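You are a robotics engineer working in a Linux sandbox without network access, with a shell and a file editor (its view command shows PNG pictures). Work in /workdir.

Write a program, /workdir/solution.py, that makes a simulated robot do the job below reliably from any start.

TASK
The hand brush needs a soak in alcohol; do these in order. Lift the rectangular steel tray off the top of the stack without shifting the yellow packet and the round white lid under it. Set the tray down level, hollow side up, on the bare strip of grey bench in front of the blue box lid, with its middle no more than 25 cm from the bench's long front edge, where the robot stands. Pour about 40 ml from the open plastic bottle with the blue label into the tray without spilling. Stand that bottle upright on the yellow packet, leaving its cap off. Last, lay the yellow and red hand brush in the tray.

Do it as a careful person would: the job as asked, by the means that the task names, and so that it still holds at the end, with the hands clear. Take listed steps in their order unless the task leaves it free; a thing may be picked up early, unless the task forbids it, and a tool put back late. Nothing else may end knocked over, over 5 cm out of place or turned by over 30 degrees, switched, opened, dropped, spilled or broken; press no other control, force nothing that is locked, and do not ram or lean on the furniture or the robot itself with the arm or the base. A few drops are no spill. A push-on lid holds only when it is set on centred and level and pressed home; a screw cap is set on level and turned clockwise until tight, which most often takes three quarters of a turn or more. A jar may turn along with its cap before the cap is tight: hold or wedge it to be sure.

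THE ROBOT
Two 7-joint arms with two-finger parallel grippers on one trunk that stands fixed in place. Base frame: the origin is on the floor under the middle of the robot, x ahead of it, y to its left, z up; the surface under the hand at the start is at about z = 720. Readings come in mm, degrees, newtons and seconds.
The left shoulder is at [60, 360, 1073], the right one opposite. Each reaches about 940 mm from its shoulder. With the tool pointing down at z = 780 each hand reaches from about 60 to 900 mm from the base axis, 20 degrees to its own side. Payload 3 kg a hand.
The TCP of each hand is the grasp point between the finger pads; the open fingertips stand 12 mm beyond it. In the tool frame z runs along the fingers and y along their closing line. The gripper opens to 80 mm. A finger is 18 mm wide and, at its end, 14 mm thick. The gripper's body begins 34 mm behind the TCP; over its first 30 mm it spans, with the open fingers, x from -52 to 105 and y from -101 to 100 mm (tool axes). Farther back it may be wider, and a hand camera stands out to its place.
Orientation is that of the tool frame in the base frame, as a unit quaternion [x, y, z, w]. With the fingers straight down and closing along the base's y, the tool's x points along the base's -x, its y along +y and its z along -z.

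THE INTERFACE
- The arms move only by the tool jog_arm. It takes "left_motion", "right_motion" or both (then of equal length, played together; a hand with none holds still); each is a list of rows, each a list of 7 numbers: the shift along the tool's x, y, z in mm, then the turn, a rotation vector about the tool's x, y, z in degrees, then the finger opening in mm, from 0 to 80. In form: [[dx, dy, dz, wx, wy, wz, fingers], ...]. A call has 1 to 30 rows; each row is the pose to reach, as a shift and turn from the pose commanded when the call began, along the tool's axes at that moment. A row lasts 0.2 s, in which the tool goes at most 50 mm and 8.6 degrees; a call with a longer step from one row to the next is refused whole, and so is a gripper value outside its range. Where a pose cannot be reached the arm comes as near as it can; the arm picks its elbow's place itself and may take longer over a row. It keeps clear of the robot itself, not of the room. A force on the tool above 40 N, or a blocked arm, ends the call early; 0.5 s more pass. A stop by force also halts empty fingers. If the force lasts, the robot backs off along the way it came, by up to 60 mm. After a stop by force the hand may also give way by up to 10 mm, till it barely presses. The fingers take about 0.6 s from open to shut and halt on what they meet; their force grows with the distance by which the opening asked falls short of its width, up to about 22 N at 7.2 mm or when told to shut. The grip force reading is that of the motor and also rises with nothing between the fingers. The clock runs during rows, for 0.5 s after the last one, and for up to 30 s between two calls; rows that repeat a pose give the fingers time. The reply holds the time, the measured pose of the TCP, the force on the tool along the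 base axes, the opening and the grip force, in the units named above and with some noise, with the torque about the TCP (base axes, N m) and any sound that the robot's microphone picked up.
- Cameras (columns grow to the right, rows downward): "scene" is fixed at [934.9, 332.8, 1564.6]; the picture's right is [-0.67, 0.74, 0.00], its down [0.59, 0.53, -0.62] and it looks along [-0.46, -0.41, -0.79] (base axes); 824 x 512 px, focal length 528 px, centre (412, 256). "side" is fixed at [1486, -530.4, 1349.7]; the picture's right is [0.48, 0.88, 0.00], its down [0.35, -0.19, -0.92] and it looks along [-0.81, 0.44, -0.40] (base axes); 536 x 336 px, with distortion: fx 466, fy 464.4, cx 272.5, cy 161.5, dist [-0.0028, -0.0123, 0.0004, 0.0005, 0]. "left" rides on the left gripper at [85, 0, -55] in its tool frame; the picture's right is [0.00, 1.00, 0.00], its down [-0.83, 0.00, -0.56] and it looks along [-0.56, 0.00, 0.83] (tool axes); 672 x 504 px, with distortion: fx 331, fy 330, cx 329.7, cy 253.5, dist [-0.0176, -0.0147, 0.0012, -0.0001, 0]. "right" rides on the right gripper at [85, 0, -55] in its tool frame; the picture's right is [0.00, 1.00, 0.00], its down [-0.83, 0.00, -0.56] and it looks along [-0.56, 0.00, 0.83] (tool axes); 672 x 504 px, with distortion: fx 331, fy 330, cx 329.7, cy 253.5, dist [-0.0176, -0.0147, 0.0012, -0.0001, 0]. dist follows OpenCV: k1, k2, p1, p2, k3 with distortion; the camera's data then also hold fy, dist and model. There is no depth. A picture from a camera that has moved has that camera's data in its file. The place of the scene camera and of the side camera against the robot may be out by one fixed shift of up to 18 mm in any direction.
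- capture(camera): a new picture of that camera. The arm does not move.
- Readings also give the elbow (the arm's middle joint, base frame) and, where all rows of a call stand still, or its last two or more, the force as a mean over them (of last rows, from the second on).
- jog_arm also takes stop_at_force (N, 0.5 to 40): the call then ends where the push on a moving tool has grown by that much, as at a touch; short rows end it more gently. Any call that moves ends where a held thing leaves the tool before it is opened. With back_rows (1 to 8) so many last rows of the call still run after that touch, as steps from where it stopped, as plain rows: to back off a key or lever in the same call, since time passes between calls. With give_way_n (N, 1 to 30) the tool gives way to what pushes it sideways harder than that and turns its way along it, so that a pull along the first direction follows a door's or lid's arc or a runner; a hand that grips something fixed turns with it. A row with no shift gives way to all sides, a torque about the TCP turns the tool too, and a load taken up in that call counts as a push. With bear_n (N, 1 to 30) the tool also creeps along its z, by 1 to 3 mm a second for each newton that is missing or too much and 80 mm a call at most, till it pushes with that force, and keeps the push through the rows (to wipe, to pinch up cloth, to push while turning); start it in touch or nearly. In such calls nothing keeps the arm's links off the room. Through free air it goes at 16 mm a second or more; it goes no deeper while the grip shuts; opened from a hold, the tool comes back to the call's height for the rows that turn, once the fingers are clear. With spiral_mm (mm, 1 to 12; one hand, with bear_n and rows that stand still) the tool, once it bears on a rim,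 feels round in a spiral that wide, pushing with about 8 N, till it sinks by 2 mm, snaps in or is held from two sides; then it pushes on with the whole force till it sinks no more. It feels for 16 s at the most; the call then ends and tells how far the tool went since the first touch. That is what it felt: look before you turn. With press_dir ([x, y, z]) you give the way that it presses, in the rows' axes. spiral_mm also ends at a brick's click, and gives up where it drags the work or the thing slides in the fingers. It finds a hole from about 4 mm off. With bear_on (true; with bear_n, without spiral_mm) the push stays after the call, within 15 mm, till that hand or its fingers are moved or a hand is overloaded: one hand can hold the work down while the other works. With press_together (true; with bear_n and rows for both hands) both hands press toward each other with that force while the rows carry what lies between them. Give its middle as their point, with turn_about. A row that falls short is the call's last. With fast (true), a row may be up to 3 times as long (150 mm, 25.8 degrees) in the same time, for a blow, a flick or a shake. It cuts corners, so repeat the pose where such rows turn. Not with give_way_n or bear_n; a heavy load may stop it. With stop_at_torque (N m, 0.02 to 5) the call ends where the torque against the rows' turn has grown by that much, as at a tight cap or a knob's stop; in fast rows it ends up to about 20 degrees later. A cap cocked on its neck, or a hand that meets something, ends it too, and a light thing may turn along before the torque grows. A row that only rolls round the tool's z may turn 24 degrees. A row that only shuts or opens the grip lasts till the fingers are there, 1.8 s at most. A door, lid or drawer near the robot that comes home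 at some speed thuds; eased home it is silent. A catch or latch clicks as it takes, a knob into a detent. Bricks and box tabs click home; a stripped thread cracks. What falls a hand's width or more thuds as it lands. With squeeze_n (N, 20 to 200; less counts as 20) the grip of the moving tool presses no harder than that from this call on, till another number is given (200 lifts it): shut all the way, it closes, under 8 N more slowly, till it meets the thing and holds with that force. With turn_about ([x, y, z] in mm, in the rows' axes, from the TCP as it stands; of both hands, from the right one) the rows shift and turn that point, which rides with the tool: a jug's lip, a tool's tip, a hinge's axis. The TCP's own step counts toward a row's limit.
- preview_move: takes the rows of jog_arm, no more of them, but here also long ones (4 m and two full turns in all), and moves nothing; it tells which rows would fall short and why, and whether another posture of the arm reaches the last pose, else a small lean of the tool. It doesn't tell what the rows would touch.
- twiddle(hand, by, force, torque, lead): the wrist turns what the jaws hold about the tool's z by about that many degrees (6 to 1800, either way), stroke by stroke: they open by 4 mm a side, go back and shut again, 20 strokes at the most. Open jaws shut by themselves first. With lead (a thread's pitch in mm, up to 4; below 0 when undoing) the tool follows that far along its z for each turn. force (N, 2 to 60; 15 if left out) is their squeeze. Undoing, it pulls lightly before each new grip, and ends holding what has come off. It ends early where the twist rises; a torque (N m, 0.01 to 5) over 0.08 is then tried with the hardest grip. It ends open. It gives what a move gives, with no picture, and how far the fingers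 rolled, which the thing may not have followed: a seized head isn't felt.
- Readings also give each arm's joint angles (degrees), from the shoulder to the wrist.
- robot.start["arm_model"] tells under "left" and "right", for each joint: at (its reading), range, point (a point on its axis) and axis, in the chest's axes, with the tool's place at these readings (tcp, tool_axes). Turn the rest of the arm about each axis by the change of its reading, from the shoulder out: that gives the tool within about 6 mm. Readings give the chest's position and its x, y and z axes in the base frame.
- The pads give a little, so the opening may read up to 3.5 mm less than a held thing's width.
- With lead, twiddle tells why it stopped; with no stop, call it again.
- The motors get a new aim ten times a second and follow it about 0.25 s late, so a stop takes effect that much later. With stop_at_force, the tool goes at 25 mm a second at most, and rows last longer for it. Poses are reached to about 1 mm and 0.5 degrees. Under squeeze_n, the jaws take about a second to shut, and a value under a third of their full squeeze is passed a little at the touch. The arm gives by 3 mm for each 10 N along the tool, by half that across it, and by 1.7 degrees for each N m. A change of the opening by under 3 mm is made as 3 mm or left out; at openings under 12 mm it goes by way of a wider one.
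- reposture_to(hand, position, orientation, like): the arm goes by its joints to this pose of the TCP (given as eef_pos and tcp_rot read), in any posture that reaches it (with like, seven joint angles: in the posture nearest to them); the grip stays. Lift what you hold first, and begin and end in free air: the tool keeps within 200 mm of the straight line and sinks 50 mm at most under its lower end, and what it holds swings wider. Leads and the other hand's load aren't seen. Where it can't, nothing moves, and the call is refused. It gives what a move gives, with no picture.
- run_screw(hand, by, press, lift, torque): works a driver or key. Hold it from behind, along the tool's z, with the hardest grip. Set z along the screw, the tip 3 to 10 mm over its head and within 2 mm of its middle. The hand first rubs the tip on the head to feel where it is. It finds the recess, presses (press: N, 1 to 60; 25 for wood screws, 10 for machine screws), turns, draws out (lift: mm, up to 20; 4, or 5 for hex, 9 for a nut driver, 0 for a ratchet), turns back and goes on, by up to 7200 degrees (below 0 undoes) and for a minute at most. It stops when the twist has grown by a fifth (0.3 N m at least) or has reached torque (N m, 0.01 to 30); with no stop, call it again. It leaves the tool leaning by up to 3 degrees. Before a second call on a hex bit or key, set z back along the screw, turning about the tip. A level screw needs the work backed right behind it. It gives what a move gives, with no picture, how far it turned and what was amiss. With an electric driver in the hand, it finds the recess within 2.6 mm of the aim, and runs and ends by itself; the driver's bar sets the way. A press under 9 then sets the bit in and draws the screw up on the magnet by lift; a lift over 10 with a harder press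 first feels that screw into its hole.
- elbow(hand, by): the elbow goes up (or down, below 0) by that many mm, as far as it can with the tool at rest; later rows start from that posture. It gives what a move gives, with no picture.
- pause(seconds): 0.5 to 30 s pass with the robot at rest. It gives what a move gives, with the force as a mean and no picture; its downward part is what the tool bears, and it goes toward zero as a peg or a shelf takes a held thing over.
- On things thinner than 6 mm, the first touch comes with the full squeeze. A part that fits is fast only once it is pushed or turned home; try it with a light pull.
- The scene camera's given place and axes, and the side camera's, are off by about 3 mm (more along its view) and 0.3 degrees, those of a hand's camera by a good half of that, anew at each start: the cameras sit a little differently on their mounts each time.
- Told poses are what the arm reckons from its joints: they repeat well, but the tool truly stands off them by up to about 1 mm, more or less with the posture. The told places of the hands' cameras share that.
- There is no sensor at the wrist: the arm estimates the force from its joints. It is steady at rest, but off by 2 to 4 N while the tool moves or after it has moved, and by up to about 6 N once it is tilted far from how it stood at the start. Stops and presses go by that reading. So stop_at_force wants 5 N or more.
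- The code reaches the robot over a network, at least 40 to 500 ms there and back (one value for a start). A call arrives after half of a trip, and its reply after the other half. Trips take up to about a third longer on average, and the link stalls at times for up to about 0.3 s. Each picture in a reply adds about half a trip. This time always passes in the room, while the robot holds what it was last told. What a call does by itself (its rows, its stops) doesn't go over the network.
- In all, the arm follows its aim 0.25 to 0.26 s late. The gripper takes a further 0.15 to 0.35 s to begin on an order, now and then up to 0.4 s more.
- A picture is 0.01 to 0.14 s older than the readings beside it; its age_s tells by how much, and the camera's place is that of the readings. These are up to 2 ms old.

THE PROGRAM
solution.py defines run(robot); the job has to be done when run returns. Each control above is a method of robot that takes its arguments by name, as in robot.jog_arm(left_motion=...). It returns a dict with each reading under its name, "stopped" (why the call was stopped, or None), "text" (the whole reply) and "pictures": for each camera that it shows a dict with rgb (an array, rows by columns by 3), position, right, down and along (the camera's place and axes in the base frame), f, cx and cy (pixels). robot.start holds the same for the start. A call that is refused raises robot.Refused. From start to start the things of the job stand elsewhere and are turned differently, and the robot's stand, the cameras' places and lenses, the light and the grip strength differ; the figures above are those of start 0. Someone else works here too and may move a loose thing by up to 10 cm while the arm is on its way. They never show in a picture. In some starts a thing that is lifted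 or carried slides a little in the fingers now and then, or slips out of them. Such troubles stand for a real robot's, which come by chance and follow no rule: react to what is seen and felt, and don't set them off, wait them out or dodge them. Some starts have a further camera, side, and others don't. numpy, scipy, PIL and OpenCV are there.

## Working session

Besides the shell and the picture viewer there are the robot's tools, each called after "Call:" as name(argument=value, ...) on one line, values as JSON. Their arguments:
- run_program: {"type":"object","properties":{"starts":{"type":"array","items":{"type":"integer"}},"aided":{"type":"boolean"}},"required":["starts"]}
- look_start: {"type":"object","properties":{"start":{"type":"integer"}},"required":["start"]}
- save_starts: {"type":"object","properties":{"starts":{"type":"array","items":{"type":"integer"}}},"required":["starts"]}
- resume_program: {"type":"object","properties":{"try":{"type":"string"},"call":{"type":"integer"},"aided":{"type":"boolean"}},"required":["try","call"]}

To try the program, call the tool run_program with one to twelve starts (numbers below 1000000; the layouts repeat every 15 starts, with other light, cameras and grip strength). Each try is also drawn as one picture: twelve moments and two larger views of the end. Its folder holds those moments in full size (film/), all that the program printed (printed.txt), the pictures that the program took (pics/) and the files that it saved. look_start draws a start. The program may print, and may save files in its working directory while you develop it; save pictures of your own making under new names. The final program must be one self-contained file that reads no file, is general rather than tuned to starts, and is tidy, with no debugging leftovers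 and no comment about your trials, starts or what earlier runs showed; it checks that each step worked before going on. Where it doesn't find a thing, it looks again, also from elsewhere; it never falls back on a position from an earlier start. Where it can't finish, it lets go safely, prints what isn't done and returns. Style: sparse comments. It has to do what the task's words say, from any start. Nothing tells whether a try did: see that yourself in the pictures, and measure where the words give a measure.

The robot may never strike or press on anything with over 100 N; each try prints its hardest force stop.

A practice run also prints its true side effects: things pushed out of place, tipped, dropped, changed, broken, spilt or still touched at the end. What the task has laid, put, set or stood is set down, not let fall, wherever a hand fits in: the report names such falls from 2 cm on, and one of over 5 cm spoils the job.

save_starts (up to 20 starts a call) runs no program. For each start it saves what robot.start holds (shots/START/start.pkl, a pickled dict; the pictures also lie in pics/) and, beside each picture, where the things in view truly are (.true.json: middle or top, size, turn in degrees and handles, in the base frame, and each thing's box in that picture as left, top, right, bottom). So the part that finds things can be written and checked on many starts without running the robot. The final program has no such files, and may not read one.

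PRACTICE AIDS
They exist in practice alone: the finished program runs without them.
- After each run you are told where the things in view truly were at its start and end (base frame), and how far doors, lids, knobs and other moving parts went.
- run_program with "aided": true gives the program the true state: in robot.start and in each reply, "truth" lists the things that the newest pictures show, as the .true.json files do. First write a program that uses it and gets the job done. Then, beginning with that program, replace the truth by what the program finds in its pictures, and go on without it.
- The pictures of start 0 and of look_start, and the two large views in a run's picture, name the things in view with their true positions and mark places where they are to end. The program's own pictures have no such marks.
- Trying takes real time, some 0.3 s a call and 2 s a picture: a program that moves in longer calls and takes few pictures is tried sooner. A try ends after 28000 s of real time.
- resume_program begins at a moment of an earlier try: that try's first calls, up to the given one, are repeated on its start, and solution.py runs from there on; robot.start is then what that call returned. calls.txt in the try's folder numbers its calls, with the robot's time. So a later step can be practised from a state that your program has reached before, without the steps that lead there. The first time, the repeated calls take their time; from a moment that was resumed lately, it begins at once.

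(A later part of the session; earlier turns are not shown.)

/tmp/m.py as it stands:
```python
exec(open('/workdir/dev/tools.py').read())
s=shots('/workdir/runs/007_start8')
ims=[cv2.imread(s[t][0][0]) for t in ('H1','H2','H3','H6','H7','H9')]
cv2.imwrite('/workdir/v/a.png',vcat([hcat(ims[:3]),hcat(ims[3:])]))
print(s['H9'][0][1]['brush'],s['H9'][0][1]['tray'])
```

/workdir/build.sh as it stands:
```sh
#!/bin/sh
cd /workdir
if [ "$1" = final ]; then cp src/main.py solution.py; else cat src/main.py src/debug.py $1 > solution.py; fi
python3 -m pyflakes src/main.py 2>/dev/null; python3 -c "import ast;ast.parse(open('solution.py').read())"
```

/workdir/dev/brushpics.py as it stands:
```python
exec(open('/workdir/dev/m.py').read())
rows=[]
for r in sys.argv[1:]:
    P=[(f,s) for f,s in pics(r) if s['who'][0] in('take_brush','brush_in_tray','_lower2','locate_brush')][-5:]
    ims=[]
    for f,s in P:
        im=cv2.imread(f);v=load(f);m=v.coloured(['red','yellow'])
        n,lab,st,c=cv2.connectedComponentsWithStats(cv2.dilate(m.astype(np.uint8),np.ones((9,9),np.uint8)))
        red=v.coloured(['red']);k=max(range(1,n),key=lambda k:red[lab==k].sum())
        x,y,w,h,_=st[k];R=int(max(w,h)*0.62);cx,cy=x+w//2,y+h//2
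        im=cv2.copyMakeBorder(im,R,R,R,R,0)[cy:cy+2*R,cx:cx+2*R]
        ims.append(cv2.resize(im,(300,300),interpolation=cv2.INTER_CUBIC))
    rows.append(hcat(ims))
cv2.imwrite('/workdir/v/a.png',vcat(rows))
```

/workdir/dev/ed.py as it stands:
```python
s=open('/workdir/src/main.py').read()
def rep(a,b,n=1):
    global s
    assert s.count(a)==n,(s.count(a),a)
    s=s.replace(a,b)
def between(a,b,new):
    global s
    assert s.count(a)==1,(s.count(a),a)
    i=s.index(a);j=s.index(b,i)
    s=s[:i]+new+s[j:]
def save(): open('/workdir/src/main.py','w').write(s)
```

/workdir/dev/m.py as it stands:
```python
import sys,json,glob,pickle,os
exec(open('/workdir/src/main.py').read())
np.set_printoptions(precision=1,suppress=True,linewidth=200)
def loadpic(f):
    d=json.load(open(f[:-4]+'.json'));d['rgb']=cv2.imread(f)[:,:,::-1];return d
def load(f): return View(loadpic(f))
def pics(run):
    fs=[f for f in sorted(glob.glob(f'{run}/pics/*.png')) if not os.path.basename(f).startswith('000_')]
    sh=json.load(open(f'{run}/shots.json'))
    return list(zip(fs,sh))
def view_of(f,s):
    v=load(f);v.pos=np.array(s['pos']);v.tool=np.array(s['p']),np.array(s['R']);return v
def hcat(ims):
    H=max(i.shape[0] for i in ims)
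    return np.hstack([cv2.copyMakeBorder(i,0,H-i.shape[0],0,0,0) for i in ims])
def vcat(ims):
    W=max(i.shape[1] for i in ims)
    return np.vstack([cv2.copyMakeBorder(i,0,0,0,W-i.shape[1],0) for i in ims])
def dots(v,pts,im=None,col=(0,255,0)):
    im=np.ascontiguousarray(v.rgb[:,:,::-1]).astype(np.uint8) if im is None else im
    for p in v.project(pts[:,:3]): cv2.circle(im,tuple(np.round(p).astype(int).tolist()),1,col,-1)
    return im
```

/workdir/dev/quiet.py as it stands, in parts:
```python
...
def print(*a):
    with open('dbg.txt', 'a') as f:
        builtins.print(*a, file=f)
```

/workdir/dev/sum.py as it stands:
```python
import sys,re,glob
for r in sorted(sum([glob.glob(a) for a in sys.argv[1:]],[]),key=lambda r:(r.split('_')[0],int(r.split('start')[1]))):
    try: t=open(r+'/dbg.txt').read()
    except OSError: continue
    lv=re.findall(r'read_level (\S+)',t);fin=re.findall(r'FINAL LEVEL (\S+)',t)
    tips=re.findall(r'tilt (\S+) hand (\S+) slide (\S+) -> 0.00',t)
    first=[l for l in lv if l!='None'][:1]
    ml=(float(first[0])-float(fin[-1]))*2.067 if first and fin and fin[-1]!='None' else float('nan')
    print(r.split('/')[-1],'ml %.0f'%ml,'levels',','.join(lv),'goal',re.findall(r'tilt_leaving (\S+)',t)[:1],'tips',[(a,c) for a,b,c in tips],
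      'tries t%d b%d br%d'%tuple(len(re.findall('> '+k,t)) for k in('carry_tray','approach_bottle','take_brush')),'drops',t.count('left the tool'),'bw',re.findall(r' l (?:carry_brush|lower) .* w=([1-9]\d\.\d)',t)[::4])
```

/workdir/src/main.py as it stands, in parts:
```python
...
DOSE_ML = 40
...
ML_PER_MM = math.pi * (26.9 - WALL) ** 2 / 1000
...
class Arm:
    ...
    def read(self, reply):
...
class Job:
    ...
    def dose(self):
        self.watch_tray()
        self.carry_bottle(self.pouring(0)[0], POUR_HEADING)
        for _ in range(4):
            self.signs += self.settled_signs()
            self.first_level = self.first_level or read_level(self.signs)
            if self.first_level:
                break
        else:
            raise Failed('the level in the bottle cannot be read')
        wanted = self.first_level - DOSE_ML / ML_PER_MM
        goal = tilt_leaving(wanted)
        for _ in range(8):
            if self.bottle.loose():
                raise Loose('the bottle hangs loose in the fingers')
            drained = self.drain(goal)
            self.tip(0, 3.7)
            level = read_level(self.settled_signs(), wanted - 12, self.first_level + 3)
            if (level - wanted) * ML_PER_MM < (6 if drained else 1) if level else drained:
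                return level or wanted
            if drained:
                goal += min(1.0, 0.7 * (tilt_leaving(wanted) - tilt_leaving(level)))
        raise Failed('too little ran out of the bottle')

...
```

Call:
resume_program(try="017_start40", call=139)

```text
start 40: the program ran to its end; ended at 259 s after 24 calls; force stops 0; side effects: none; picture: runs/018_start40/film.png
truly, at the start (base frame, mm): steel dish for used swabs middle [380.0, 0.0, 771.0], turned -90.0 degrees; bench front top [378.0, 170.0, 720.0], turned -90.0 degrees; alcohol refill bottle middle [469.0, -382.0, 795.0], turned -85.0 degrees; yellow taped packet middle [380.0, 0.0, 747.0], turned -90.0 degrees; yellow hand brush middle [820.0, 62.0, 732.0], turned -73.0 degrees; blue screw cap middle [500.0, -250.0, 728.0], turned -90.0 degrees; black right sandal middle [716.0, 259.0, 760.0], turned 136.0 degrees; white pail lid middle [380.0, 0.0, 726.0], turned -90.0 degrees; pale blue toothbrush middle [715.0, 91.0, 727.0], turned 95.0 degrees
truly, at the end (base frame, mm): steel dish for used swabs middle [406.0, 215.0, 729.0], turned -90.0 degrees; bench front top [378.0, 170.0, 720.0], turned -90.0 degrees; alcohol refill bottle middle [379.0, -4.0, 837.0], turned -45.0 degrees; yellow taped packet middle [380.0, 0.0, 747.0], turned -90.0 degrees; yellow hand brush middle [402.0, 239.0, 738.0], turned -90.0 degrees; blue screw cap middle [500.0, -250.0, 728.0], turned -90.0 degrees; cream brush cup middle [610.0, -570.0, 768.0], turned -90.0 degrees; black right sandal middle [716.0, 259.0, 760.0], turned 136.0 degrees
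truly, parts that move: steel pump dish slides from 0 (shut) to 6 (open) mm: -0 at the start, -0 to -0 on the way, -0 at the end
done
```

Call:
resume_program(try="015_start33", call=119)

```text
start 33: the program ran to its end; ended at 198 s after 24 calls; force stops 0; side effects: none; picture: runs/019_start33/film.png
truly, at the start (base frame, mm): steel dish for used swabs middle [380.0, 0.0, 771.0], turned -90.0 degrees; bench front top [378.0, 170.0, 720.0], turned -90.0 degrees; alcohol refill bottle middle [483.0, -346.0, 795.0], turned -1.0 degrees; yellow taped packet middle [380.0, 0.0, 747.0], turned -90.0 degrees; yellow hand brush middle [820.0, 62.0, 732.0], turned -73.0 degrees; blue screw cap middle [500.0, -250.0, 728.0], turned -90.0 degrees; black right sandal middle [716.0, 260.0, 760.0], turned 136.0 degrees; pale blue toothbrush middle [715.0, 91.0, 727.0], turned 95.0 degrees; white pail lid middle [380.0, 0.0, 726.0], turned -90.0 degrees; steel pump dish middle [930.0, 242.0, 815.0], slid to -0.0 (shut 0.0, open 6.0); steel pump collar middle [930.0, 242.0, 768.0], turned -81.0 degrees
truly, at the end (base frame, mm): steel dish for used swabs middle [407.0, 213.0, 729.0], turned -90.0 degrees; bench front top [378.0, 170.0, 720.0], turned -90.0 degrees; alcohol refill bottle middle [377.0, -3.0, 837.0], turned 33.0 degrees; yellow taped packet middle [380.0, 0.0, 747.0], turned -90.0 degrees; yellow hand brush middle [408.0, 237.0, 738.0], turned -89.0 degrees; blue screw cap middle [500.0, -250.0, 728.0], turned -90.0 degrees; cream brush cup middle [610.0, -570.0, 768.0], turned -90.0 degrees; black right sandal middle [716.0, 260.0, 760.0], turned 136.0 degrees
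truly, parts that move: steel pump dish slides from 0 (shut) to 6 (open) mm: -0 at the start, -0 to -0 on the way, -0 at the end
done
```

```bash
cd /workdir && for r in runs/018_start40 runs/019_start33; do grep -v -E "pic |fits" $r/dbg.txt | cut -c1-130 | tail -16; done
```

```text
  > find_brush ([571.9, 131.09, 742.0], [-0.13, -0.99, -0.0])
236 l take_brush [568, 100, 737] q=[13, 40, 13, 118, -20, 24, -56] w=41.8 
238 l set_fingers [568, 100, 737] q=[13, 40, 13, 118, -20, 24, -56] w=23.0 
  > take_brush ([571.9, 131.09, 742.0], [-0.13, -0.99, -0.0])
  > bristle_side 1.00
240 l carry_brush [568, 99, 757] q=[12, 37, 14, 120, -20, 26, -57] w=23.0 
242 l carry_brush [568, 99, 837] q=[8, 26, 18, 122, -15, 34, -60] w=23.0 
245 l carry_brush [398, 237, 766] q=[-5, 21, 20, 146, -2, 37, -73] w=23.0 
249 l lower [397, 236, 750] q=[-4, 24, 19, 145, -3, 35, -72] w=22.7 stopped in row 14 (left hand): the force on the tool changed b
251 l set_fingers [397, 236, 750] q=[-4, 24, 19, 145, -3, 35, -72] w=43.9 
252 l withdraw [414, 235, 787] q=[-5, 19, 21, 144, -1, 42, -73] w=43.9 
254 l withdraw [438, 236, 900] q=[-7, 4, 23, 140, 5, 60, -77] w=43.9 
256 l go [406, 244, 930] q=[-3, -19, 24, 161, 13, 37, -81] w=79.9 
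  > find_brush ([402.06, 270.05, 747.21], [0.0, -1.0, -0.0])
  > brush_in_tray True
259 l go [479, 489, 1021] q=[-20, -15, 3, 143, 1, 52, -108] w=79.9 
  > find_brush ([557.16, 221.56, 742.0], [-0.29, -0.96, -0.0])
177 l take_brush [548, 192, 737] q=[8, 34, 8, 130, -15, 17, -77] w=41.9 
179 l set_fingers [548, 192, 737] q=[8, 34, 8, 130, -16, 17, -77] w=22.8 
  > take_brush ([557.16, 221.56, 742.0], [-0.29, -0.96, -0.0])
  > bristle_side -1.00
180 l carry_brush [548, 191, 757] q=[8, 31, 10, 131, -15, 19, -77] w=22.8 
182 l carry_brush [548, 192, 838] q=[4, 19, 15, 134, -10, 28, -81] w=22.8 
186 l carry_brush [414, 234, 766] q=[-18, 22, 29, 149, -135, 19, 50] w=22.8 
190 l lower [413, 234, 751] q=[-18, 26, 29, 148, -137, 21, 52] w=22.8 stopped in row 13 (left hand): the force on the tool changed
191 l set_fingers [413, 234, 751] q=[-18, 26, 29, 148, -137, 21, 52] w=43.6 
193 l withdraw [397, 235, 787] q=[-19, 16, 30, 153, -134, 16, 51] w=43.6 
194 l withdraw [422, 234, 899] q=[-12, -10, 22, 166, -66, 0, -15] w=43.6 
196 l go [406, 242, 930] q=[31, -18, -13, 161, -7, 36, -67] w=79.9 
  > find_brush ([407.46, 266.78, 745.77], [0.02, -1.0, -0.0])
  > brush_in_tray True
198 l go [480, 490, 1021] q=[17, -18, -33, 143, -12, 53, -98] w=79.9 
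```

```bash
cd /workdir && python3 - <<'E'
exec(open('/workdir/dev/ed.py').read())
rep('''            if (level - wanted) * ML_PER_MM < (6 if drained else 1) if level else drained:
                return level or wanted
''','''            missing = (level - wanted) * ML_PER_MM if level else 0 if drained else DOSE_ML
            if missing < (6 if drained else 1):
                return level or wanted
''')
save()
E
./build.sh src/inject_slip.py
```

```text
(no output)
```

Call:
run_program(starts=[29,30,32,38,41,43,21,22])

```text
start 29: the program ran to its end; ended at 365 s after 276 calls; force stops 0; side effects: hand brush tipped; alcohol bottle/cap tipped; alcohol bottle/cap was pushed out of place; picture: runs/020_start29/film.png
truly, at the start (base frame, mm): steel dish for used swabs middle [380.0, 50.0, 771.0], turned -90.0 degrees; bench front top [378.0, 220.0, 720.0], turned -90.0 degrees; alcohol refill bottle middle [456.0, -298.0, 795.0], turned 76.0 degrees; yellow taped packet middle [380.0, 50.0, 747.0], turned -90.0 degrees; yellow hand brush middle [820.0, 112.0, 732.0], turned -73.0 degrees; blue screw cap middle [500.0, -200.0, 728.0], turned -90.0 degrees; black right sandal middle [716.0, 309.0, 760.0], turned 136.0 degrees; white wipe middle [775.0, -41.0, 750.0], its own corners [[770.0, 37.0, 747.0], [708.0, -105.0, 721.0], [822.0, -129.0, 720.0], [794.0, 31.0, 744.0]], 58% lying open; pale blue toothbrush middle [715.0, 141.0, 727.0], turned 95.0 degrees; white pail lid middle [380.0, 50.0, 726.0], turned -90.0 degrees; yellow tape roll middle [780.0, 2.0, 735.0], turned -50.0 degrees; cream brush cup middle [610.0, -520.0, 768.0], turned -90.0 degrees
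truly, at the end (base frame, mm): steel dish for used swabs middle [406.0, 265.0, 729.0], turned -91.0 degrees; bench front top [378.0, 220.0, 720.0], turned -90.0 degrees; alcohol refill bottle middle [378.0, 47.0, 837.0], turned 119.0 degrees; yellow taped packet middle [380.0, 50.0, 747.0], turned -90.0 degrees; yellow hand brush middle [516.0, 260.0, 731.0], turned -91.0 degrees; black right sandal middle [716.0, 309.0, 760.0], turned 136.0 degrees; pale blue toothbrush middle [715.0, 141.0, 727.0], turned 95.0 degrees; white pail lid middle [380.0, 50.0, 726.0], turned -90.0 degrees; blue screw cap middle [522.0, -240.0, 738.0], turned 48.0 degrees; cream brush cup middle [610.0, -520.0, 768.0], turned -90.0 degrees; yellow tape roll middle [780.0, 2.0, 735.0], turned -50.0 degrees; steel pump dish middle [930.0, 292.0, 815.0], slid to -0.0 (shut 0.0, open 6.0); cotton swab middle [867.0, 434.0, 741.0], turned -66.0 degrees; cotton swab middle [868.0, 439.0, 747.0], turned -74.0 degrees; cotton swab middle [865.0, 445.0, 743.0], turned -99.0 degrees; steel pump collar middle [930.0, 292.0, 768.0], turned -81.0 degrees
truly, parts that move: steel pump dish slides from 0 (shut) to 6 (open) mm: -0 at the start, -0 to -0 on the way, -0 at the end
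Poured about 38 ml.
Stopped: the brush did not come to lie in the tray. Not done: lay the brush in the tray.

start 30: the program ran to its end; ended at 235 s after 173 calls; force stops 0; side effects: hand brush tipped; hand brush was dropped, not set down; picture: runs/020_start30/film.png
truly, at the start (base frame, mm): steel dish for used swabs middle [380.0, 0.0, 771.0], turned -90.0 degrees; bench front top [378.0, 170.0, 720.0], turned -90.0 degrees; alcohol refill bottle middle [275.0, -195.0, 795.0], turned 88.0 degrees; yellow taped packet middle [380.0, 0.0, 747.0], turned -90.0 degrees; yellow hand brush middle [820.0, 62.0, 732.0], turned -73.0 degrees; blue screw cap middle [500.0, -250.0, 728.0], turned -90.0 degrees; black right sandal middle [716.0, 259.0, 760.0], turned 136.0 degrees; white pail lid middle [380.0, 0.0, 726.0], turned -90.0 degrees; pale blue toothbrush middle [715.0, 91.0, 727.0], turned 95.0 degrees; white wipe middle [775.0, -91.0, 750.0], its own corners [[769.0, -13.0, 747.0], [708.0, -155.0, 721.0], [822.0, -179.0, 720.0], [794.0, -19.0, 744.0]], 58% lying open; steel pump dish middle [930.0, 242.0, 815.0], slid to -0.0 (shut 0.0, open 6.0); cotton swab middle [868.0, 389.0, 747.0], turned -74.0 degrees; yellow tape roll middle [780.0, -48.0, 735.0], turned -50.0 degrees; cotton swab middle [865.0, 395.0, 743.0], turned -99.0 degrees; cotton swab middle [867.0, 384.0, 741.0], turned -66.0 degrees; cotton swab middle [870.0, 394.0, 743.0], turned -99.0 degrees
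truly, at the end (base frame, mm): steel dish for used swabs middle [403.0, 213.0, 729.0], turned -90.0 degrees; bench front top [378.0, 170.0, 720.0], turned -90.0 degrees; alcohol refill bottle middle [381.0, -1.0, 837.0], turned 90.0 degrees; yellow taped packet middle [380.0, -1.0, 747.0], turned -90.0 degrees; yellow hand brush middle [539.0, 174.0, 731.0], turned -106.0 degrees; black right sandal middle [716.0, 259.0, 760.0], turned 136.0 degrees; pale blue toothbrush middle [715.0, 91.0, 727.0], turned 95.0 degrees; white pail lid middle [380.0, 0.0, 726.0], turned -90.0 degrees; blue screw cap middle [500.0, -250.0, 728.0], turned -90.0 degrees; cream brush cup middle [610.0, -570.0, 768.0], turned -90.0 degrees; yellow tape roll middle [780.0, -48.0, 735.0], turned -50.0 degrees; white wipe middle [775.0, -91.0, 750.0], its own corners [[769.0, -13.0, 747.0], [708.0, -155.0, 721.0], [822.0, -179.0, 720.0], [794.0, -19.0, 744.0]], 58% lying open; steel pump dish middle [930.0, 242.0, 815.0], slid to -0.0 (shut 0.0, open 6.0); steel pump collar middle [930.0, 242.0, 768.0], turned -81.0 degrees; white bowl middle [918.0, 130.0, 750.0], turned -90.0 degrees; cotton swab middle [867.0, 384.0, 741.0], turned -66.0 degrees
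truly, parts that move: steel pump dish slides from 0 (shut) to 6 (open) mm: -0 at the start, -0 to -0 on the way, -0 at the end
Poured about 39 ml.
Stopped: the brush did not come to lie in the tray. Not done: lay the brush in the tray.

start 32: the program ran to its end; ended at 241 s after 186 calls; force stops 0; side effects: none; picture: runs/020_start32/film.png
truly, at the start (base frame, mm): steel dish for used swabs middle [430.0, 50.0, 771.0], turned -90.0 degrees; bench front top [428.0, 220.0, 720.0], turned -90.0 degrees; alcohol refill bottle middle [393.0, -254.0, 795.0], turned 8.0 degrees; yellow taped packet middle [430.0, 50.0, 747.0], turned -90.0 degrees; yellow hand brush middle [870.0, 112.0, 732.0], turned -73.0 degrees; blue screw cap middle [550.0, -200.0, 728.0], turned -90.0 degrees; white pail lid middle [430.0, 50.0, 726.0], turned -90.0 degrees; cream brush cup middle [660.0, -520.0, 768.0], turned -90.0 degrees; black right sandal middle [766.0, 309.0, 760.0], turned 136.0 degrees
truly, at the end (base frame, mm): steel dish for used swabs middle [457.0, 264.0, 729.0], turned -90.0 degrees; bench front top [428.0, 220.0, 720.0], turned -90.0 degrees; alcohol refill bottle middle [427.0, 48.0, 837.0], turned 20.0 degrees; yellow taped packet middle [430.0, 50.0, 747.0], turned -90.0 degrees; yellow hand brush middle [454.0, 287.0, 738.0], turned -91.0 degrees; blue screw cap middle [550.0, -200.0, 728.0], turned -90.0 degrees; cream brush cup middle [660.0, -520.0, 768.0], turned -90.0 degrees; black right sandal middle [766.0, 309.0, 760.0], turned 136.0 degrees
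truly, parts that move: steel pump dish slides from 0 (shut) to 6 (open) mm: -0 at the start, -0 to -0 on the way, -0 at the end
Poured about 39 ml.
All steps are done.

start 38: the program ran to its end; ended at 185 s after 145 calls; force stops 0; side effects: none; picture: runs/020_start38/film.png
truly, at the start (base frame, mm): steel dish for used swabs middle [430.0, 50.0, 771.0], turned -90.0 degrees; bench front top [428.0, 220.0, 720.0], turned -90.0 degrees; alcohol refill bottle middle [383.0, -257.0, 795.0], turned 8.0 degrees; yellow taped packet middle [430.0, 50.0, 747.0], turned -90.0 degrees; yellow hand brush middle [870.0, 112.0, 732.0], turned -73.0 degrees; blue screw cap middle [550.0, -200.0, 728.0], turned -90.0 degrees; white wipe middle [825.0, -41.0, 750.0], its own corners [[820.0, 37.0, 747.0], [758.0, -105.0, 721.0], [872.0, -129.0, 720.0], [844.0, 31.0, 744.0]], 58% lying open; white pail lid middle [430.0, 50.0, 726.0], turned -90.0 degrees; yellow tape roll middle [830.0, 2.0, 735.0], turned -50.0 degrees; pale blue toothbrush middle [765.0, 141.0, 727.0], turned 95.0 degrees
truly, at the end (base frame, mm): steel dish for used swabs middle [455.0, 264.0, 729.0], turned -90.0 degrees; bench front top [428.0, 220.0, 720.0], turned -90.0 degrees; alcohol refill bottle middle [428.0, 48.0, 837.0], turned 16.0 degrees; yellow taped packet middle [430.0, 51.0, 747.0], turned -90.0 degrees; yellow hand brush middle [452.0, 286.0, 738.0], turned -90.0 degrees; blue screw cap middle [550.0, -200.0, 728.0], turned -90.0 degrees; cream brush cup middle [660.0, -520.0, 768.0], turned -90.0 degrees; black right sandal middle [766.0, 310.0, 760.0], turned 136.0 degrees
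truly, parts that move: steel pump dish slides from 0 (shut) to 6 (open) mm: -0 at the start, -0 to -0 on the way, -0 at the end
Poured about 41 ml.
All steps are done.

start 41: the program ran to its end; ended at 238 s after 175 calls; force stops 0; side effects: none; picture: runs/020_start41/film.png
truly, at the start (base frame, mm): steel dish for used swabs middle [380.0, 0.0, 771.0], turned -90.0 degrees; bench front top [378.0, 170.0, 720.0], turned -90.0 degrees; alcohol refill bottle middle [287.0, -350.0, 795.0], turned 156.0 degrees; yellow taped packet middle [380.0, 0.0, 747.0], turned -90.0 degrees; yellow hand brush middle [820.0, 62.0, 732.0], turned -73.0 degrees; blue screw cap middle [500.0, -250.0, 728.0], turned -90.0 degrees; white wipe middle [775.0, -91.0, 750.0], its own corners [[770.0, -13.0, 747.0], [708.0, -155.0, 721.0], [822.0, -179.0, 720.0], [794.0, -19.0, 744.0]], 58% lying open; black right sandal middle [716.0, 260.0, 760.0], turned 136.0 degrees; pale blue toothbrush middle [715.0, 91.0, 727.0], turned 95.0 degrees; yellow tape roll middle [780.0, -48.0, 735.0], turned -50.0 degrees; steel pump dish middle [930.0, 242.0, 815.0], slid to -0.0 (shut 0.0, open 6.0); steel pump collar middle [930.0, 242.0, 768.0], turned -81.0 degrees; cream brush cup middle [610.0, -570.0, 768.0], turned -90.0 degrees
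truly, at the end (base frame, mm): steel dish for used swabs middle [404.0, 214.0, 729.0], turned -90.0 degrees; bench front top [378.0, 170.0, 720.0], turned -90.0 degrees; alcohol refill bottle middle [379.0, -3.0, 837.0], turned -174.0 degrees; yellow taped packet middle [380.0, 0.0, 747.0], turned -90.0 degrees; yellow hand brush middle [405.0, 233.0, 737.0], turned -90.0 degrees; blue screw cap middle [500.0, -250.0, 728.0], turned -90.0 degrees; cream brush cup middle [610.0, -570.0, 768.0], turned -90.0 degrees; black right sandal middle [716.0, 260.0, 760.0], turned 136.0 degrees
truly, parts that move: steel pump dish slides from 0 (shut) to 6 (open) mm: -0 at the start, -0 to -0 on the way, -0 at the end
Poured about 43 ml.
All steps are done.

start 43: the program ran to its end; ended at 97 s after 63 calls; force stops 0; side effects: alcohol bottle is still touched; picture: runs/020_start43/film.png
truly, at the start (base frame, mm): steel dish for used swabs middle [380.0, 0.0, 771.0], turned -90.0 degrees; bench front top [378.0, 170.0, 720.0], turned -90.0 degrees; alcohol refill bottle middle [346.0, -385.0, 795.0], turned -36.0 degrees; yellow taped packet middle [380.0, 0.0, 747.0], turned -90.0 degrees; yellow hand brush middle [820.0, 62.0, 732.0], turned -73.0 degrees; black right sandal middle [716.0, 259.0, 760.0], turned 136.0 degrees; blue screw cap middle [500.0, -250.0, 728.0], turned -90.0 degrees; white wipe middle [775.0, -91.0, 750.0], its own corners [[769.0, -13.0, 747.0], [708.0, -155.0, 721.0], [822.0, -179.0, 720.0], [794.0, -19.0, 744.0]], 58% lying open; pale blue toothbrush middle [715.0, 91.0, 727.0], turned 95.0 degrees; yellow tape roll middle [780.0, -48.0, 735.0], turned -50.0 degrees; steel pump dish middle [930.0, 242.0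, 815.0], slid to -0.0 (shut 0.0, open 6.0); cream brush cup middle [610.0, -570.0, 768.0], turned -90.0 degrees; cotton swab middle [868.0, 389.0, 747.0], turned -74.0 degrees; steel pump collar middle [930.0, 242.0, 768.0], turned -81.0 degrees; cotton swab middle [865.0, 395.0, 743.0], turned -99.0 degrees; cotton swab middle [867.0, 384.0, 741.0], turned -66.0 degrees
truly, at the end (base frame, mm): steel dish for used swabs middle [406.0, 214.0, 729.0], turned -90.0 degrees; bench front top [378.0, 170.0, 720.0], turned -90.0 degrees; alcohol refill bottle middle [346.0, -385.0, 815.0], turned -36.0 degrees; yellow taped packet middle [381.0, -2.0, 747.0], turned -90.0 degrees; yellow hand brush middle [820.0, 62.0, 732.0], turned -73.0 degrees; blue screw cap middle [500.0, -250.0, 728.0], turned -90.0 degrees; cream brush cup middle [610.0, -570.0, 768.0], turned -90.0 degrees; black right sandal middle [716.0, 259.0, 760.0], turned 136.0 degrees; white pail lid middle [380.0, 0.0, 726.0], turned -90.0 degrees; pale blue toothbrush middle [715.0, 91.0, 727.0], turned 95.0 degrees
truly, parts that move: steel pump dish slides from 0 (shut) to 6 (open) mm: -0 at the start, -0 to -0 on the way, -0 at the end
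Stopped: the bottle cannot be made out in the hand. Not done: pour the alcohol; stand the bottle on the packet; lay the brush in the tray.
Could not set everything down: the bottle cannot be made out in the hand.

start 21: the program ran to its end; ended at 247 s after 177 calls; force stops 0; side effects: none; picture: runs/020_start21/film.png
truly, at the start (base frame, mm): steel dish for used swabs middle [380.0, 0.0, 771.0], turned -90.0 degrees; bench front top [378.0, 170.0, 720.0], turned -90.0 degrees; alcohol refill bottle middle [362.0, -130.0, 795.0], turned 14.0 degrees; yellow taped packet middle [380.0, 0.0, 747.0], turned -90.0 degrees; yellow hand brush middle [820.0, 62.0, 732.0], turned -73.0 degrees; blue screw cap middle [500.0, -250.0, 728.0], turned -90.0 degrees; white pail lid middle [380.0, 0.0, 726.0], turned -90.0 degrees; white wipe middle [775.0, -91.0, 750.0], its own corners [[769.0, -13.0, 747.0], [708.0, -155.0, 721.0], [822.0, -179.0, 720.0], [794.0, -19.0, 744.0]], 58% lying open; black right sandal middle [716.0, 259.0, 760.0], turned 136.0 degrees
truly, at the end (base frame, mm): steel dish for used swabs middle [403.0, 217.0, 729.0], turned -90.0 degrees; bench front top [378.0, 170.0, 720.0], turned -90.0 degrees; alcohol refill bottle middle [380.0, -4.0, 837.0], turned 34.0 degrees; yellow taped packet middle [380.0, 0.0, 747.0], turned -90.0 degrees; yellow hand brush middle [403.0, 240.0, 738.0], turned -89.0 degrees; blue screw cap middle [500.0, -250.0, 728.0], turned -90.0 degrees; cream brush cup middle [610.0, -570.0, 768.0], turned -90.0 degrees; black right sandal middle [716.0, 259.0, 760.0], turned 136.0 degrees
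truly, parts that move: steel pump dish slides from 0 (shut) to 6 (open) mm: -0 at the start, -0 to -0 on the way, -0 at the end
Poured about 42 ml.
All steps are done.

start 22: the program ran to its end; ended at 234 s after 181 calls; force stops 0; side effects: none; picture: runs/020_start22/film.png
truly, at the start (base frame, mm): steel dish for used swabs middle [380.0, 0.0, 771.0], turned -90.0 degrees; bench front top [378.0, 170.0, 720.0], turned -90.0 degrees; alcohol refill bottle middle [504.0, -39.0, 795.0], turned -101.0 degrees; yellow taped packet middle [380.0, 0.0, 747.0], turned -90.0 degrees; yellow hand brush middle [820.0, 62.0, 732.0], turned -73.0 degrees; blue screw cap middle [500.0, -250.0, 728.0], turned -90.0 degrees; white wipe middle [775.0, -91.0, 750.0], its own corners [[769.0, -13.0, 747.0], [708.0, -155.0, 721.0], [822.0, -179.0, 720.0], [794.0, -19.0, 744.0]], 58% lying open; yellow tape roll middle [780.0, -48.0, 735.0], turned -50.0 degrees
truly, at the end (base frame, mm): steel dish for used swabs middle [406.0, 215.0, 729.0], turned -90.0 degrees; bench front top [378.0, 170.0, 720.0], turned -90.0 degrees; alcohol refill bottle middle [381.0, -3.0, 837.0], turned -51.0 degrees; yellow taped packet middle [380.0, 0.0, 747.0], turned -90.0 degrees; yellow hand brush middle [411.0, 241.0, 738.0], turned -100.0 degrees; blue screw cap middle [500.0, -250.0, 728.0], turned -90.0 degrees; cream brush cup middle [610.0, -570.0, 768.0], turned -90.0 degrees; black right sandal middle [716.0, 259.0, 760.0], turned 136.0 degrees
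truly, parts that move: steel pump dish slides from 0 (shut) to 6 (open) mm: -0 at the start, -0 to -0 on the way, -0 at the end
Poured about 39 ml.
All steps are done.
```

```bash
cd /workdir && python3 dev/sum.py 'runs/020*'; f() { grep -v -E "pic |fits|tilt |calibrate|travel|__init__|withdraw|front_edge|watch_tray|r tip|pause|settled|tray_grasp" runs/020_start$1/dbg.txt | cut -c1-150 | sed 's/q=\[[^]]*\]//; s/stopped in row/ROW/; s/(.* hand): the.*//' | grep -A$3 -E "INJECT $2" | cut -c1-100; }; echo == 29; f 29 bottle 14; f 29 brush 24; echo == 30; f 30 brush 24; echo == 43; f 43 bottle 14; python3 dev/brushpics.py runs/020_start29 runs/020_start30
```

```text
020_start21 ml 40 levels 68.75,48.50,49.25 goal ['85.29'] tips [('85.20', '0.15')] tries t2 b2 br3 drops 1 bw ['29.3', '29.3']
020_start22 ml 28 levels 55.50,None,60.50,41.50,42.00 goal ['87.12'] tips [('87.36', '0.09')] tries t2 b3 br1 drops 0 bw ['29.2']
020_start29 ml 37 levels 63.75,63.50,63.75,65.00,45.50,45.75 goal ['86.39'] tips [('65.14', '-6.26'), ('78.71', '-3.34'), ('86.11', '0.05')] tries t5 b3 br6 drops 2 bw ['29.2']
020_start30 ml 37 levels 57.00,38.00,39.25 goal ['87.92'] tips [('87.96', '0.26')] tries t2 b2 br6 drops 0 bw ['29.1']
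020_start32 ml 37 levels 61.75,61.75,42.75,43.75 goal ['86.84'] tips [('86.71', '0.05')] tries t3 b3 br2 drops 0 bw ['29.1', '29.1']
020_start38 ml 38 levels 62.75,43.00,44.25 goal ['86.62'] tips [('86.75', '0.15')] tries t2 b2 br1 drops 0 bw ['29.1']
020_start41 ml 44 levels 79.25,58.50,58.00 goal ['83.03'] tips [('83.17', '-0.14')] tries t3 b2 br2 drops 0 bw ['29.2', '29.2']
020_start43 ml nan levels  goal [] tips [] tries t2 b1 br0 drops 0 bw []
== 29
INJECT bottle 151.9990935282797 13.3
130 r carry_bottle [465, -187, 865]  w=13.3 
132 r shed [466, -187, 865]  w=13.1 ROW 2 
134 r set_fingers [466, -188, 865]  w=80.0 
136 r with_bottle [465, -188, 995]  w=80.0 
  > find_bottle [475.51, -199.41, 718.58]
144 r approach_bottle [432, -345, 938]  w=80.0 
    snap approach_bottle ([476.75, -197.42, 718.14], 0.50)
146 r approach_bottle [430, -346, 838]  w=80.0 
    snap approach_bottle ([476.78, -197.35, 718.59], 0.52)
    snap approach_bottle ([476.43, -198.47, 719.07], 0.48)
148 r approach_bottle [443, -306, 833]  w=80.0 
    snap approach_bottle ([475.92, -199.83, 720.09], 0.46)
    snap approach_bottle ([476.12, -199.22, 719.69], 0.49)
149 r approach_bottle [457, -260, 813]  w=80.0 
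INJECT brush 430.6613318991801 0.0
313 l carry_brush [483, 251, 819]  w=0.0 
316 l set_fingers [483, 251, 819]  w=44.2 
320 l go [405, 294, 931]  w=80.0 
  > find_brush ([507.12, 296.92, 747.15], [-0.13, -0.99, -0.0])
  > brush_in_tray False
  > find_brush ([506.57, 289.48, 742.0], [-0.11, -0.99, -0.0])
327 l take_brush [502, 257, 857]  w=80.0 
  > find_brush ([515.73, 294.61, 742.0], [-0.04, -1.0, -0.0])
  > take_brush None
  > find_brush ([508.03, 291.55, 742.0], [-0.12, -0.99, -0.0])
336 l take_brush [505, 260, 857]  w=80.0 
  > find_brush ([516.0, 294.9, 742.0], [-0.04, -1.0, -0.0])
  > take_brush None
  > find_brush ([508.13, 291.51, 742.0], [-0.11, -0.99, -0.0])
345 l take_brush [505, 260, 856]  w=80.0 
  > find_brush ([516.11, 294.86, 742.0], [-0.04, -1.0, -0.0])
  > take_brush None
  > find_brush ([508.18, 291.59, 742.0], [-0.11, -0.99, -0.0])
353 l take_brush [504, 260, 856]  w=80.0 
  > find_brush ([515.95, 294.75, 742.0], [-0.04, -1.0, -0.0])
  > take_brush None
  > find_brush ([508.25, 291.69, 742.0], [-0.12, -0.99, -0.0])
362 l take_brush [504, 260, 857]  w=80.0 
  > find_brush ([515.93, 294.39, 742.0], [-0.04, -1.0, -0.0])
== 30
INJECT brush 432.6029643950836 0.0
179 l carry_brush [482, 206, 820]  w=0.0 
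182 l set_fingers [482, 206, 820]  w=43.8 
186 l go [406, 248, 930]  w=79.7 
  > find_brush ([536.17, 217.11, 749.06], [-0.39, -0.92, -0.0])
  > brush_in_tray False
  > find_brush ([533.94, 207.18, 742.0], [-0.36, -0.93, -0.0])
193 l take_brush [524, 177, 857]  w=79.7 
  > find_brush ([550.48, 210.31, 742.0], [-0.33, -0.94, -0.0])
  > take_brush None
  > find_brush ([537.15, 207.31, 742.0], [-0.35, -0.93, -0.0])
203 l take_brush [526, 178, 856]  w=79.7 
  > find_brush ([550.87, 210.65, 742.0], [-0.33, -0.95, -0.0])
  > take_brush None
  > find_brush ([537.27, 207.28, 742.0], [-0.36, -0.93, -0.0])
213 l take_brush [526, 178, 857]  w=79.7 
  > find_brush ([550.81, 210.5, 742.0], [-0.32, -0.95, -0.0])
  > take_brush None
  > find_brush ([537.21, 207.15, 742.0], [-0.36, -0.93, -0.0])
222 l take_brush [526, 177, 856]  w=79.7 
  > find_brush ([550.74, 210.54, 742.0], [-0.32, -0.95, -0.0])
  > take_brush None
  > find_brush ([537.3, 207.38, 742.0], [-0.35, -0.94, -0.0])
232 l take_brush [526, 178, 857]  w=79.7 
  > find_brush ([550.59, 210.63, 742.0], [-0.33, -0.94, -0.0])
== 43
INJECT bottle 25.240079868030147 47.7
92 r take_bottle [346, -387, 864]  w=47.7 
    snap check ([-0.15, -1.22, 2.76, -0.62, -0.19], 0.11)
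    snap check ([17.25, -0.22, -1.67, 2.33, 3.58], 0.10)
    snap check ([11.01, 0.47, -0.2, 0.08, -0.73], 0.10)
95 r carry_bottle [346, -387, 864]  w=47.7 
    snap check ([3.28, 0.45, 2.15, -1.89, -0.4], 0.11)
    snap check ([12.36, 2.85, 9.44, -6.32, 1.85], 0.09)
    snap check ([-27.13, -6.01, 13.66, -0.86, -7.82], 0.13)
```

View /workdir/v/a.png

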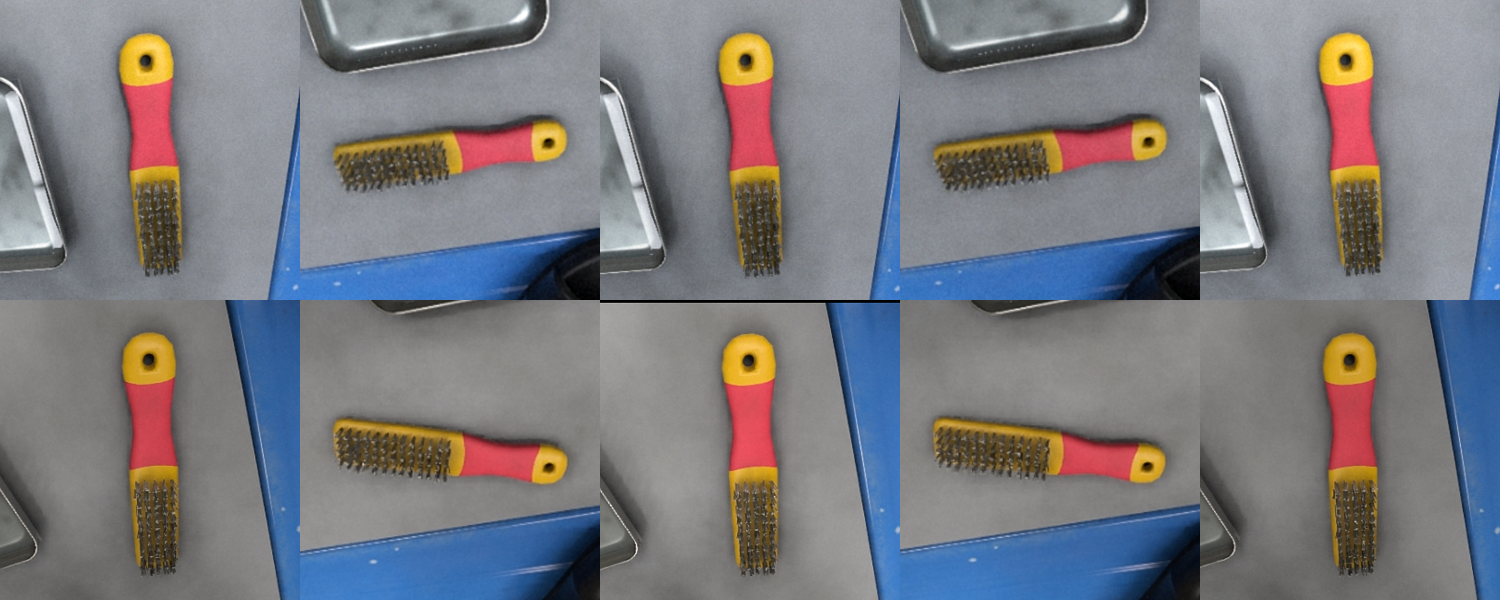

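```bash
cd /workdir && for s in 29 32 41; do echo == $s; grep -v -E "pic |fits|calibrate|travel|__init__|withdraw|front_edge|shift_tray|l go|tray_grasp|set_fingers|find_bottle" runs/020_start$s/dbg.txt | sed '/approach_bottle/,$d' | cut -c1-130 | sed 's/stopped in row/ROW/; s/(.* hand): the//' | cut -c1-110 | grep -v "^[0-9]* l carry_tray .* w=2[0-9.]* $"; done; python3 -c "
import json,glob
f=sorted(glob.glob('shots/0/pics/*scene.true.json'))[0]
d=json.load(open(f));d=d.get('things',d) if isinstance(d,dict) else d
print(str(d)[:1800])"
```

```text
== 29
PLAN {'tray': [137.42468448029115], 'bottle': [np.float64(133.2025199692859)], 'brush': [426.1529782993263]}
  > find_tray ([380.07, 50.61, 777.96], R[-90.2, -0.4, 0.1])
  > find_tray ([379.64, 50.72, 779.02], R[-90.2, -0.4, -0.2])
    snap carry_tray ([379.96, 51.07, 779.5, -90.34, 0.26, -0.21], 0.59)
INJECT tray 144.7443234667149 0.0
28 l carry_tray [438, 188, 808] q=[14, 13, 10, 148, 3, 26, -69] w=0.0 
  > carry_tray False
  > find_tray ([394.33, 180.55, 743.13], R[-87.6, -6.2, 1.8])
    snap carry_tray ([394.95, 181.37, 743.99, -87.65, -5.93, -0.16], 0.57)
45 l carry_tray [447, 266, 809] q=[16, 11, -2, 151, 5, 26, -80] w=0.0 
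  > carry_tray False
  > find_tray ([400.5, 266.41, 736.75], R[-89.2, -0.3, 1.4])
    snap carry_tray ([401.0, 267.11, 737.66, -89.43, 0.2, -0.12], 0.58)
60 l carry_tray [444, 267, 778] q=[16, 17, -2, 151, 8, 18, -82] w=0.0 ROW 7  held thing left the tool; 
  > carry_tray False
  > find_tray ([399.66, 265.53, 736.66], R[-89.4, -0.4, 0.5])
    snap carry_tray ([400.32, 266.45, 737.54, -89.62, 0.2, -0.06], 0.62)
75 l carry_tray [443, 266, 780] q=[16, 16, -1, 151, 7, 19, -82] w=0.0 ROW 8  held thing left the tool; 
  > carry_tray False
  > find_tray ([399.85, 266.56, 736.16], R[-89.2, -0.4, 0.8])
    snap carry_tray ([399.98, 267.08, 737.37, -89.36, 0.16, -0.19], 0.59)
97 l lower [448, 266, 742] q=[15, 24, 0, 147, 8, 17, -84] w=2.3 ROW 13  force on the tool changed by as
  > carry_tray True
  > find_tray ([405.82, 265.34, 736.27], R[-90.4, -0.6, 0.8])
  > find_packet [378.32, 47.36, 762.0]
== 32
PLAN {'tray': [150.39766825466364], 'bottle': [np.float64(21.138648196862565)], 'brush': [214.7525879828372]}
  > find_tray ([431.4, 49.05, 776.69], R[-90.4, -0.4, -0.6])
  > find_tray ([429.14, 50.7, 778.62], R[-90.1, -0.0, -1.0])
    snap carry_tray ([429.34, 51.24, 779.01, -90.11, -0.02, 0.23], 0.60)
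INJECT tray 162.3335113974336 0.0
27 l carry_tray [405, 205, 809] q=[16, 9, 1, 161, -38, 4, -35] w=0.0 
  > carry_tray False
  > find_tray ([444.21, 194.56, 736.41], R[-89.9, -0.4, 0.8])
    snap carry_tray ([446.83, 196.87, 732.12, -86.54, -2.29, 0.44], 0.07)
  > carry_tray False
  > find_tray ([509.96, 200.44, 735.37], R[-90.2, -0.7, 0.6])
    snap carry_tray ([510.59, 201.19, 737.43, -90.25, 0.24, -0.26], 0.59)
60 l lower [500, 265, 739] q=[9, 29, 3, 138, 2, 22, -81] w=2.6 ROW 16  force on the tool changed by as 
  > carry_tray True
  > find_tray ([455.26, 264.42, 735.94], R[-90.3, -0.5, 0.9])
  > find_packet [426.65, 47.3, 762.0]
== 41
PLAN {'tray': [193.96901167247066], 'bottle': [np.float64(213.2929869957365)], 'brush': [105.1124545581047]}
  > find_tray ([379.0, -1.06, 777.97], R[-90.0, -0.5, -0.6])
  > find_tray ([378.76, -0.11, 779.64], R[-89.7, -0.1, 0.9])
    snap carry_tray ([379.5, -0.18, 780.49, -90.1, 0.2, -0.2], 0.67)
INJECT tray 201.43826861372577 0.0
28 l carry_tray [445, 194, 810] q=[12, 14, 10, 147, 1, 27, -69] w=0.0 
  > carry_tray False
  > find_tray ([400.76, 179.4, 736.76], R[-89.8, -0.4, 0.8])
    snap carry_tray ([403.43, 180.46, 739.62, -86.64, 1.6, 3.17], 0.04)
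  > carry_tray False
  > find_tray ([494.84, 181.89, 736.68], R[-91.6, 0.1, 0.0])
    snap carry_tray ([495.18, 182.26, 738.9, -91.83, 0.27, -0.05], 0.70)
61 l lower [446, 214, 742] q=[11, 26, 8, 145, -2, 18, -70] w=2.5 ROW 12  force on the tool changed by a
  > carry_tray True
  > find_tray ([402.8, 213.66, 736.51], R[-90.2, -0.6, 0.6])
  > find_packet [378.75, -4.31, 762.0]
[{'name': 'steel dish for used swabs', 'centre': [380.0, 0.0, 771.0], 'size': [130.0, 90.0, 18.0], 'yaw': -90.0, 'tilt': 0, 'foot_top_z': [762.0, 780.0], 'box': [435, 221, 511, 281]}, {'name': 'bench front', 'top': [378.0, 170.0, 720.0], 'size': [1280.0, 260.0], 'yaw': -90.0}, {'name': 'alcohol refill bottle', 'centre': [275.0, -195.0, 795.0], 'size': [54.0, 53.0, 150.0], 'yaw': 88.0, 'tilt': 0, 'foot_top_z': [720.0, 870.0], 'box': [418, 136, 444, 201]}, {'name': 'yellow taped packet', 'centre': [380.0, 0.0, 747.0], 'size': [75.0, 115.0, 30.0], 'yaw': -90.0, 'tilt': 0, 'foot_top_z': [732.0, 762.0], 'box': [438, 256, 478, 291]}, {'name': 'yellow hand brush', 'centre': [820.0, 62.0, 732.0], 'size': [155.0, 32.0, 24.0], 'yaw': -73.0, 'tilt': 0, 'foot_top_z': [720.0, 744.0], 'box': [279, 424, 373, 481]}, {'name': 'blue screw cap', 'centre': [500.0, -250.0, 728.0], 'size': [35.0, 35.0, 17.0], 'yaw': -90.0, 'tilt': 0, 'foot_top_z': [720.0, 737.0], 'box': [330, 226, 348, 244]}, {'name': 'black right sandal', 'centre': [716.0, 259.0, 760.0], 'size': [270.0, 108.0, 79.0], 'yaw': 136.0, 'tilt': 0, 'foot_top_z': [720.0, 799.0], 'box': [377, 446, 560, 512]}, {'name': 'cream brush cup', 'centre': [610.0, -570.0, 768.0], 'size': [76.0, 74.0, 95.0], 'yaw': -90.0, 'tilt': 0, 'foot_top_z': [720.0, 815.0], 'box': [173, 149, 220, 202]}, {'name': 'white wipe', 'centre': [775.0, -91.0, 750.0], 'corners': [[805.0, -38.0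, 745.0], [765.0, -16.0, 748.0], [708.0, -155.0, 721.0], [822.0, -179.0, 720.0]], 'top_z': 772.0, 'own_corners': [[769.0, -13.0, 747.0], [708.0, -155.0, 721.0], [822.0, -179.0, 720.0], [794.0, -19.0, 744.0]], 'lies_open': 0.58, 'box': [234, 329, 318, 405]}, {'name': 'pale blue toothbrush', 'centre': [715.0, 91.0, 727.0], 'size': [177.0, 12.0, 15.0], 'yaw': 95.0, 'tilt': 0, 'fo
```

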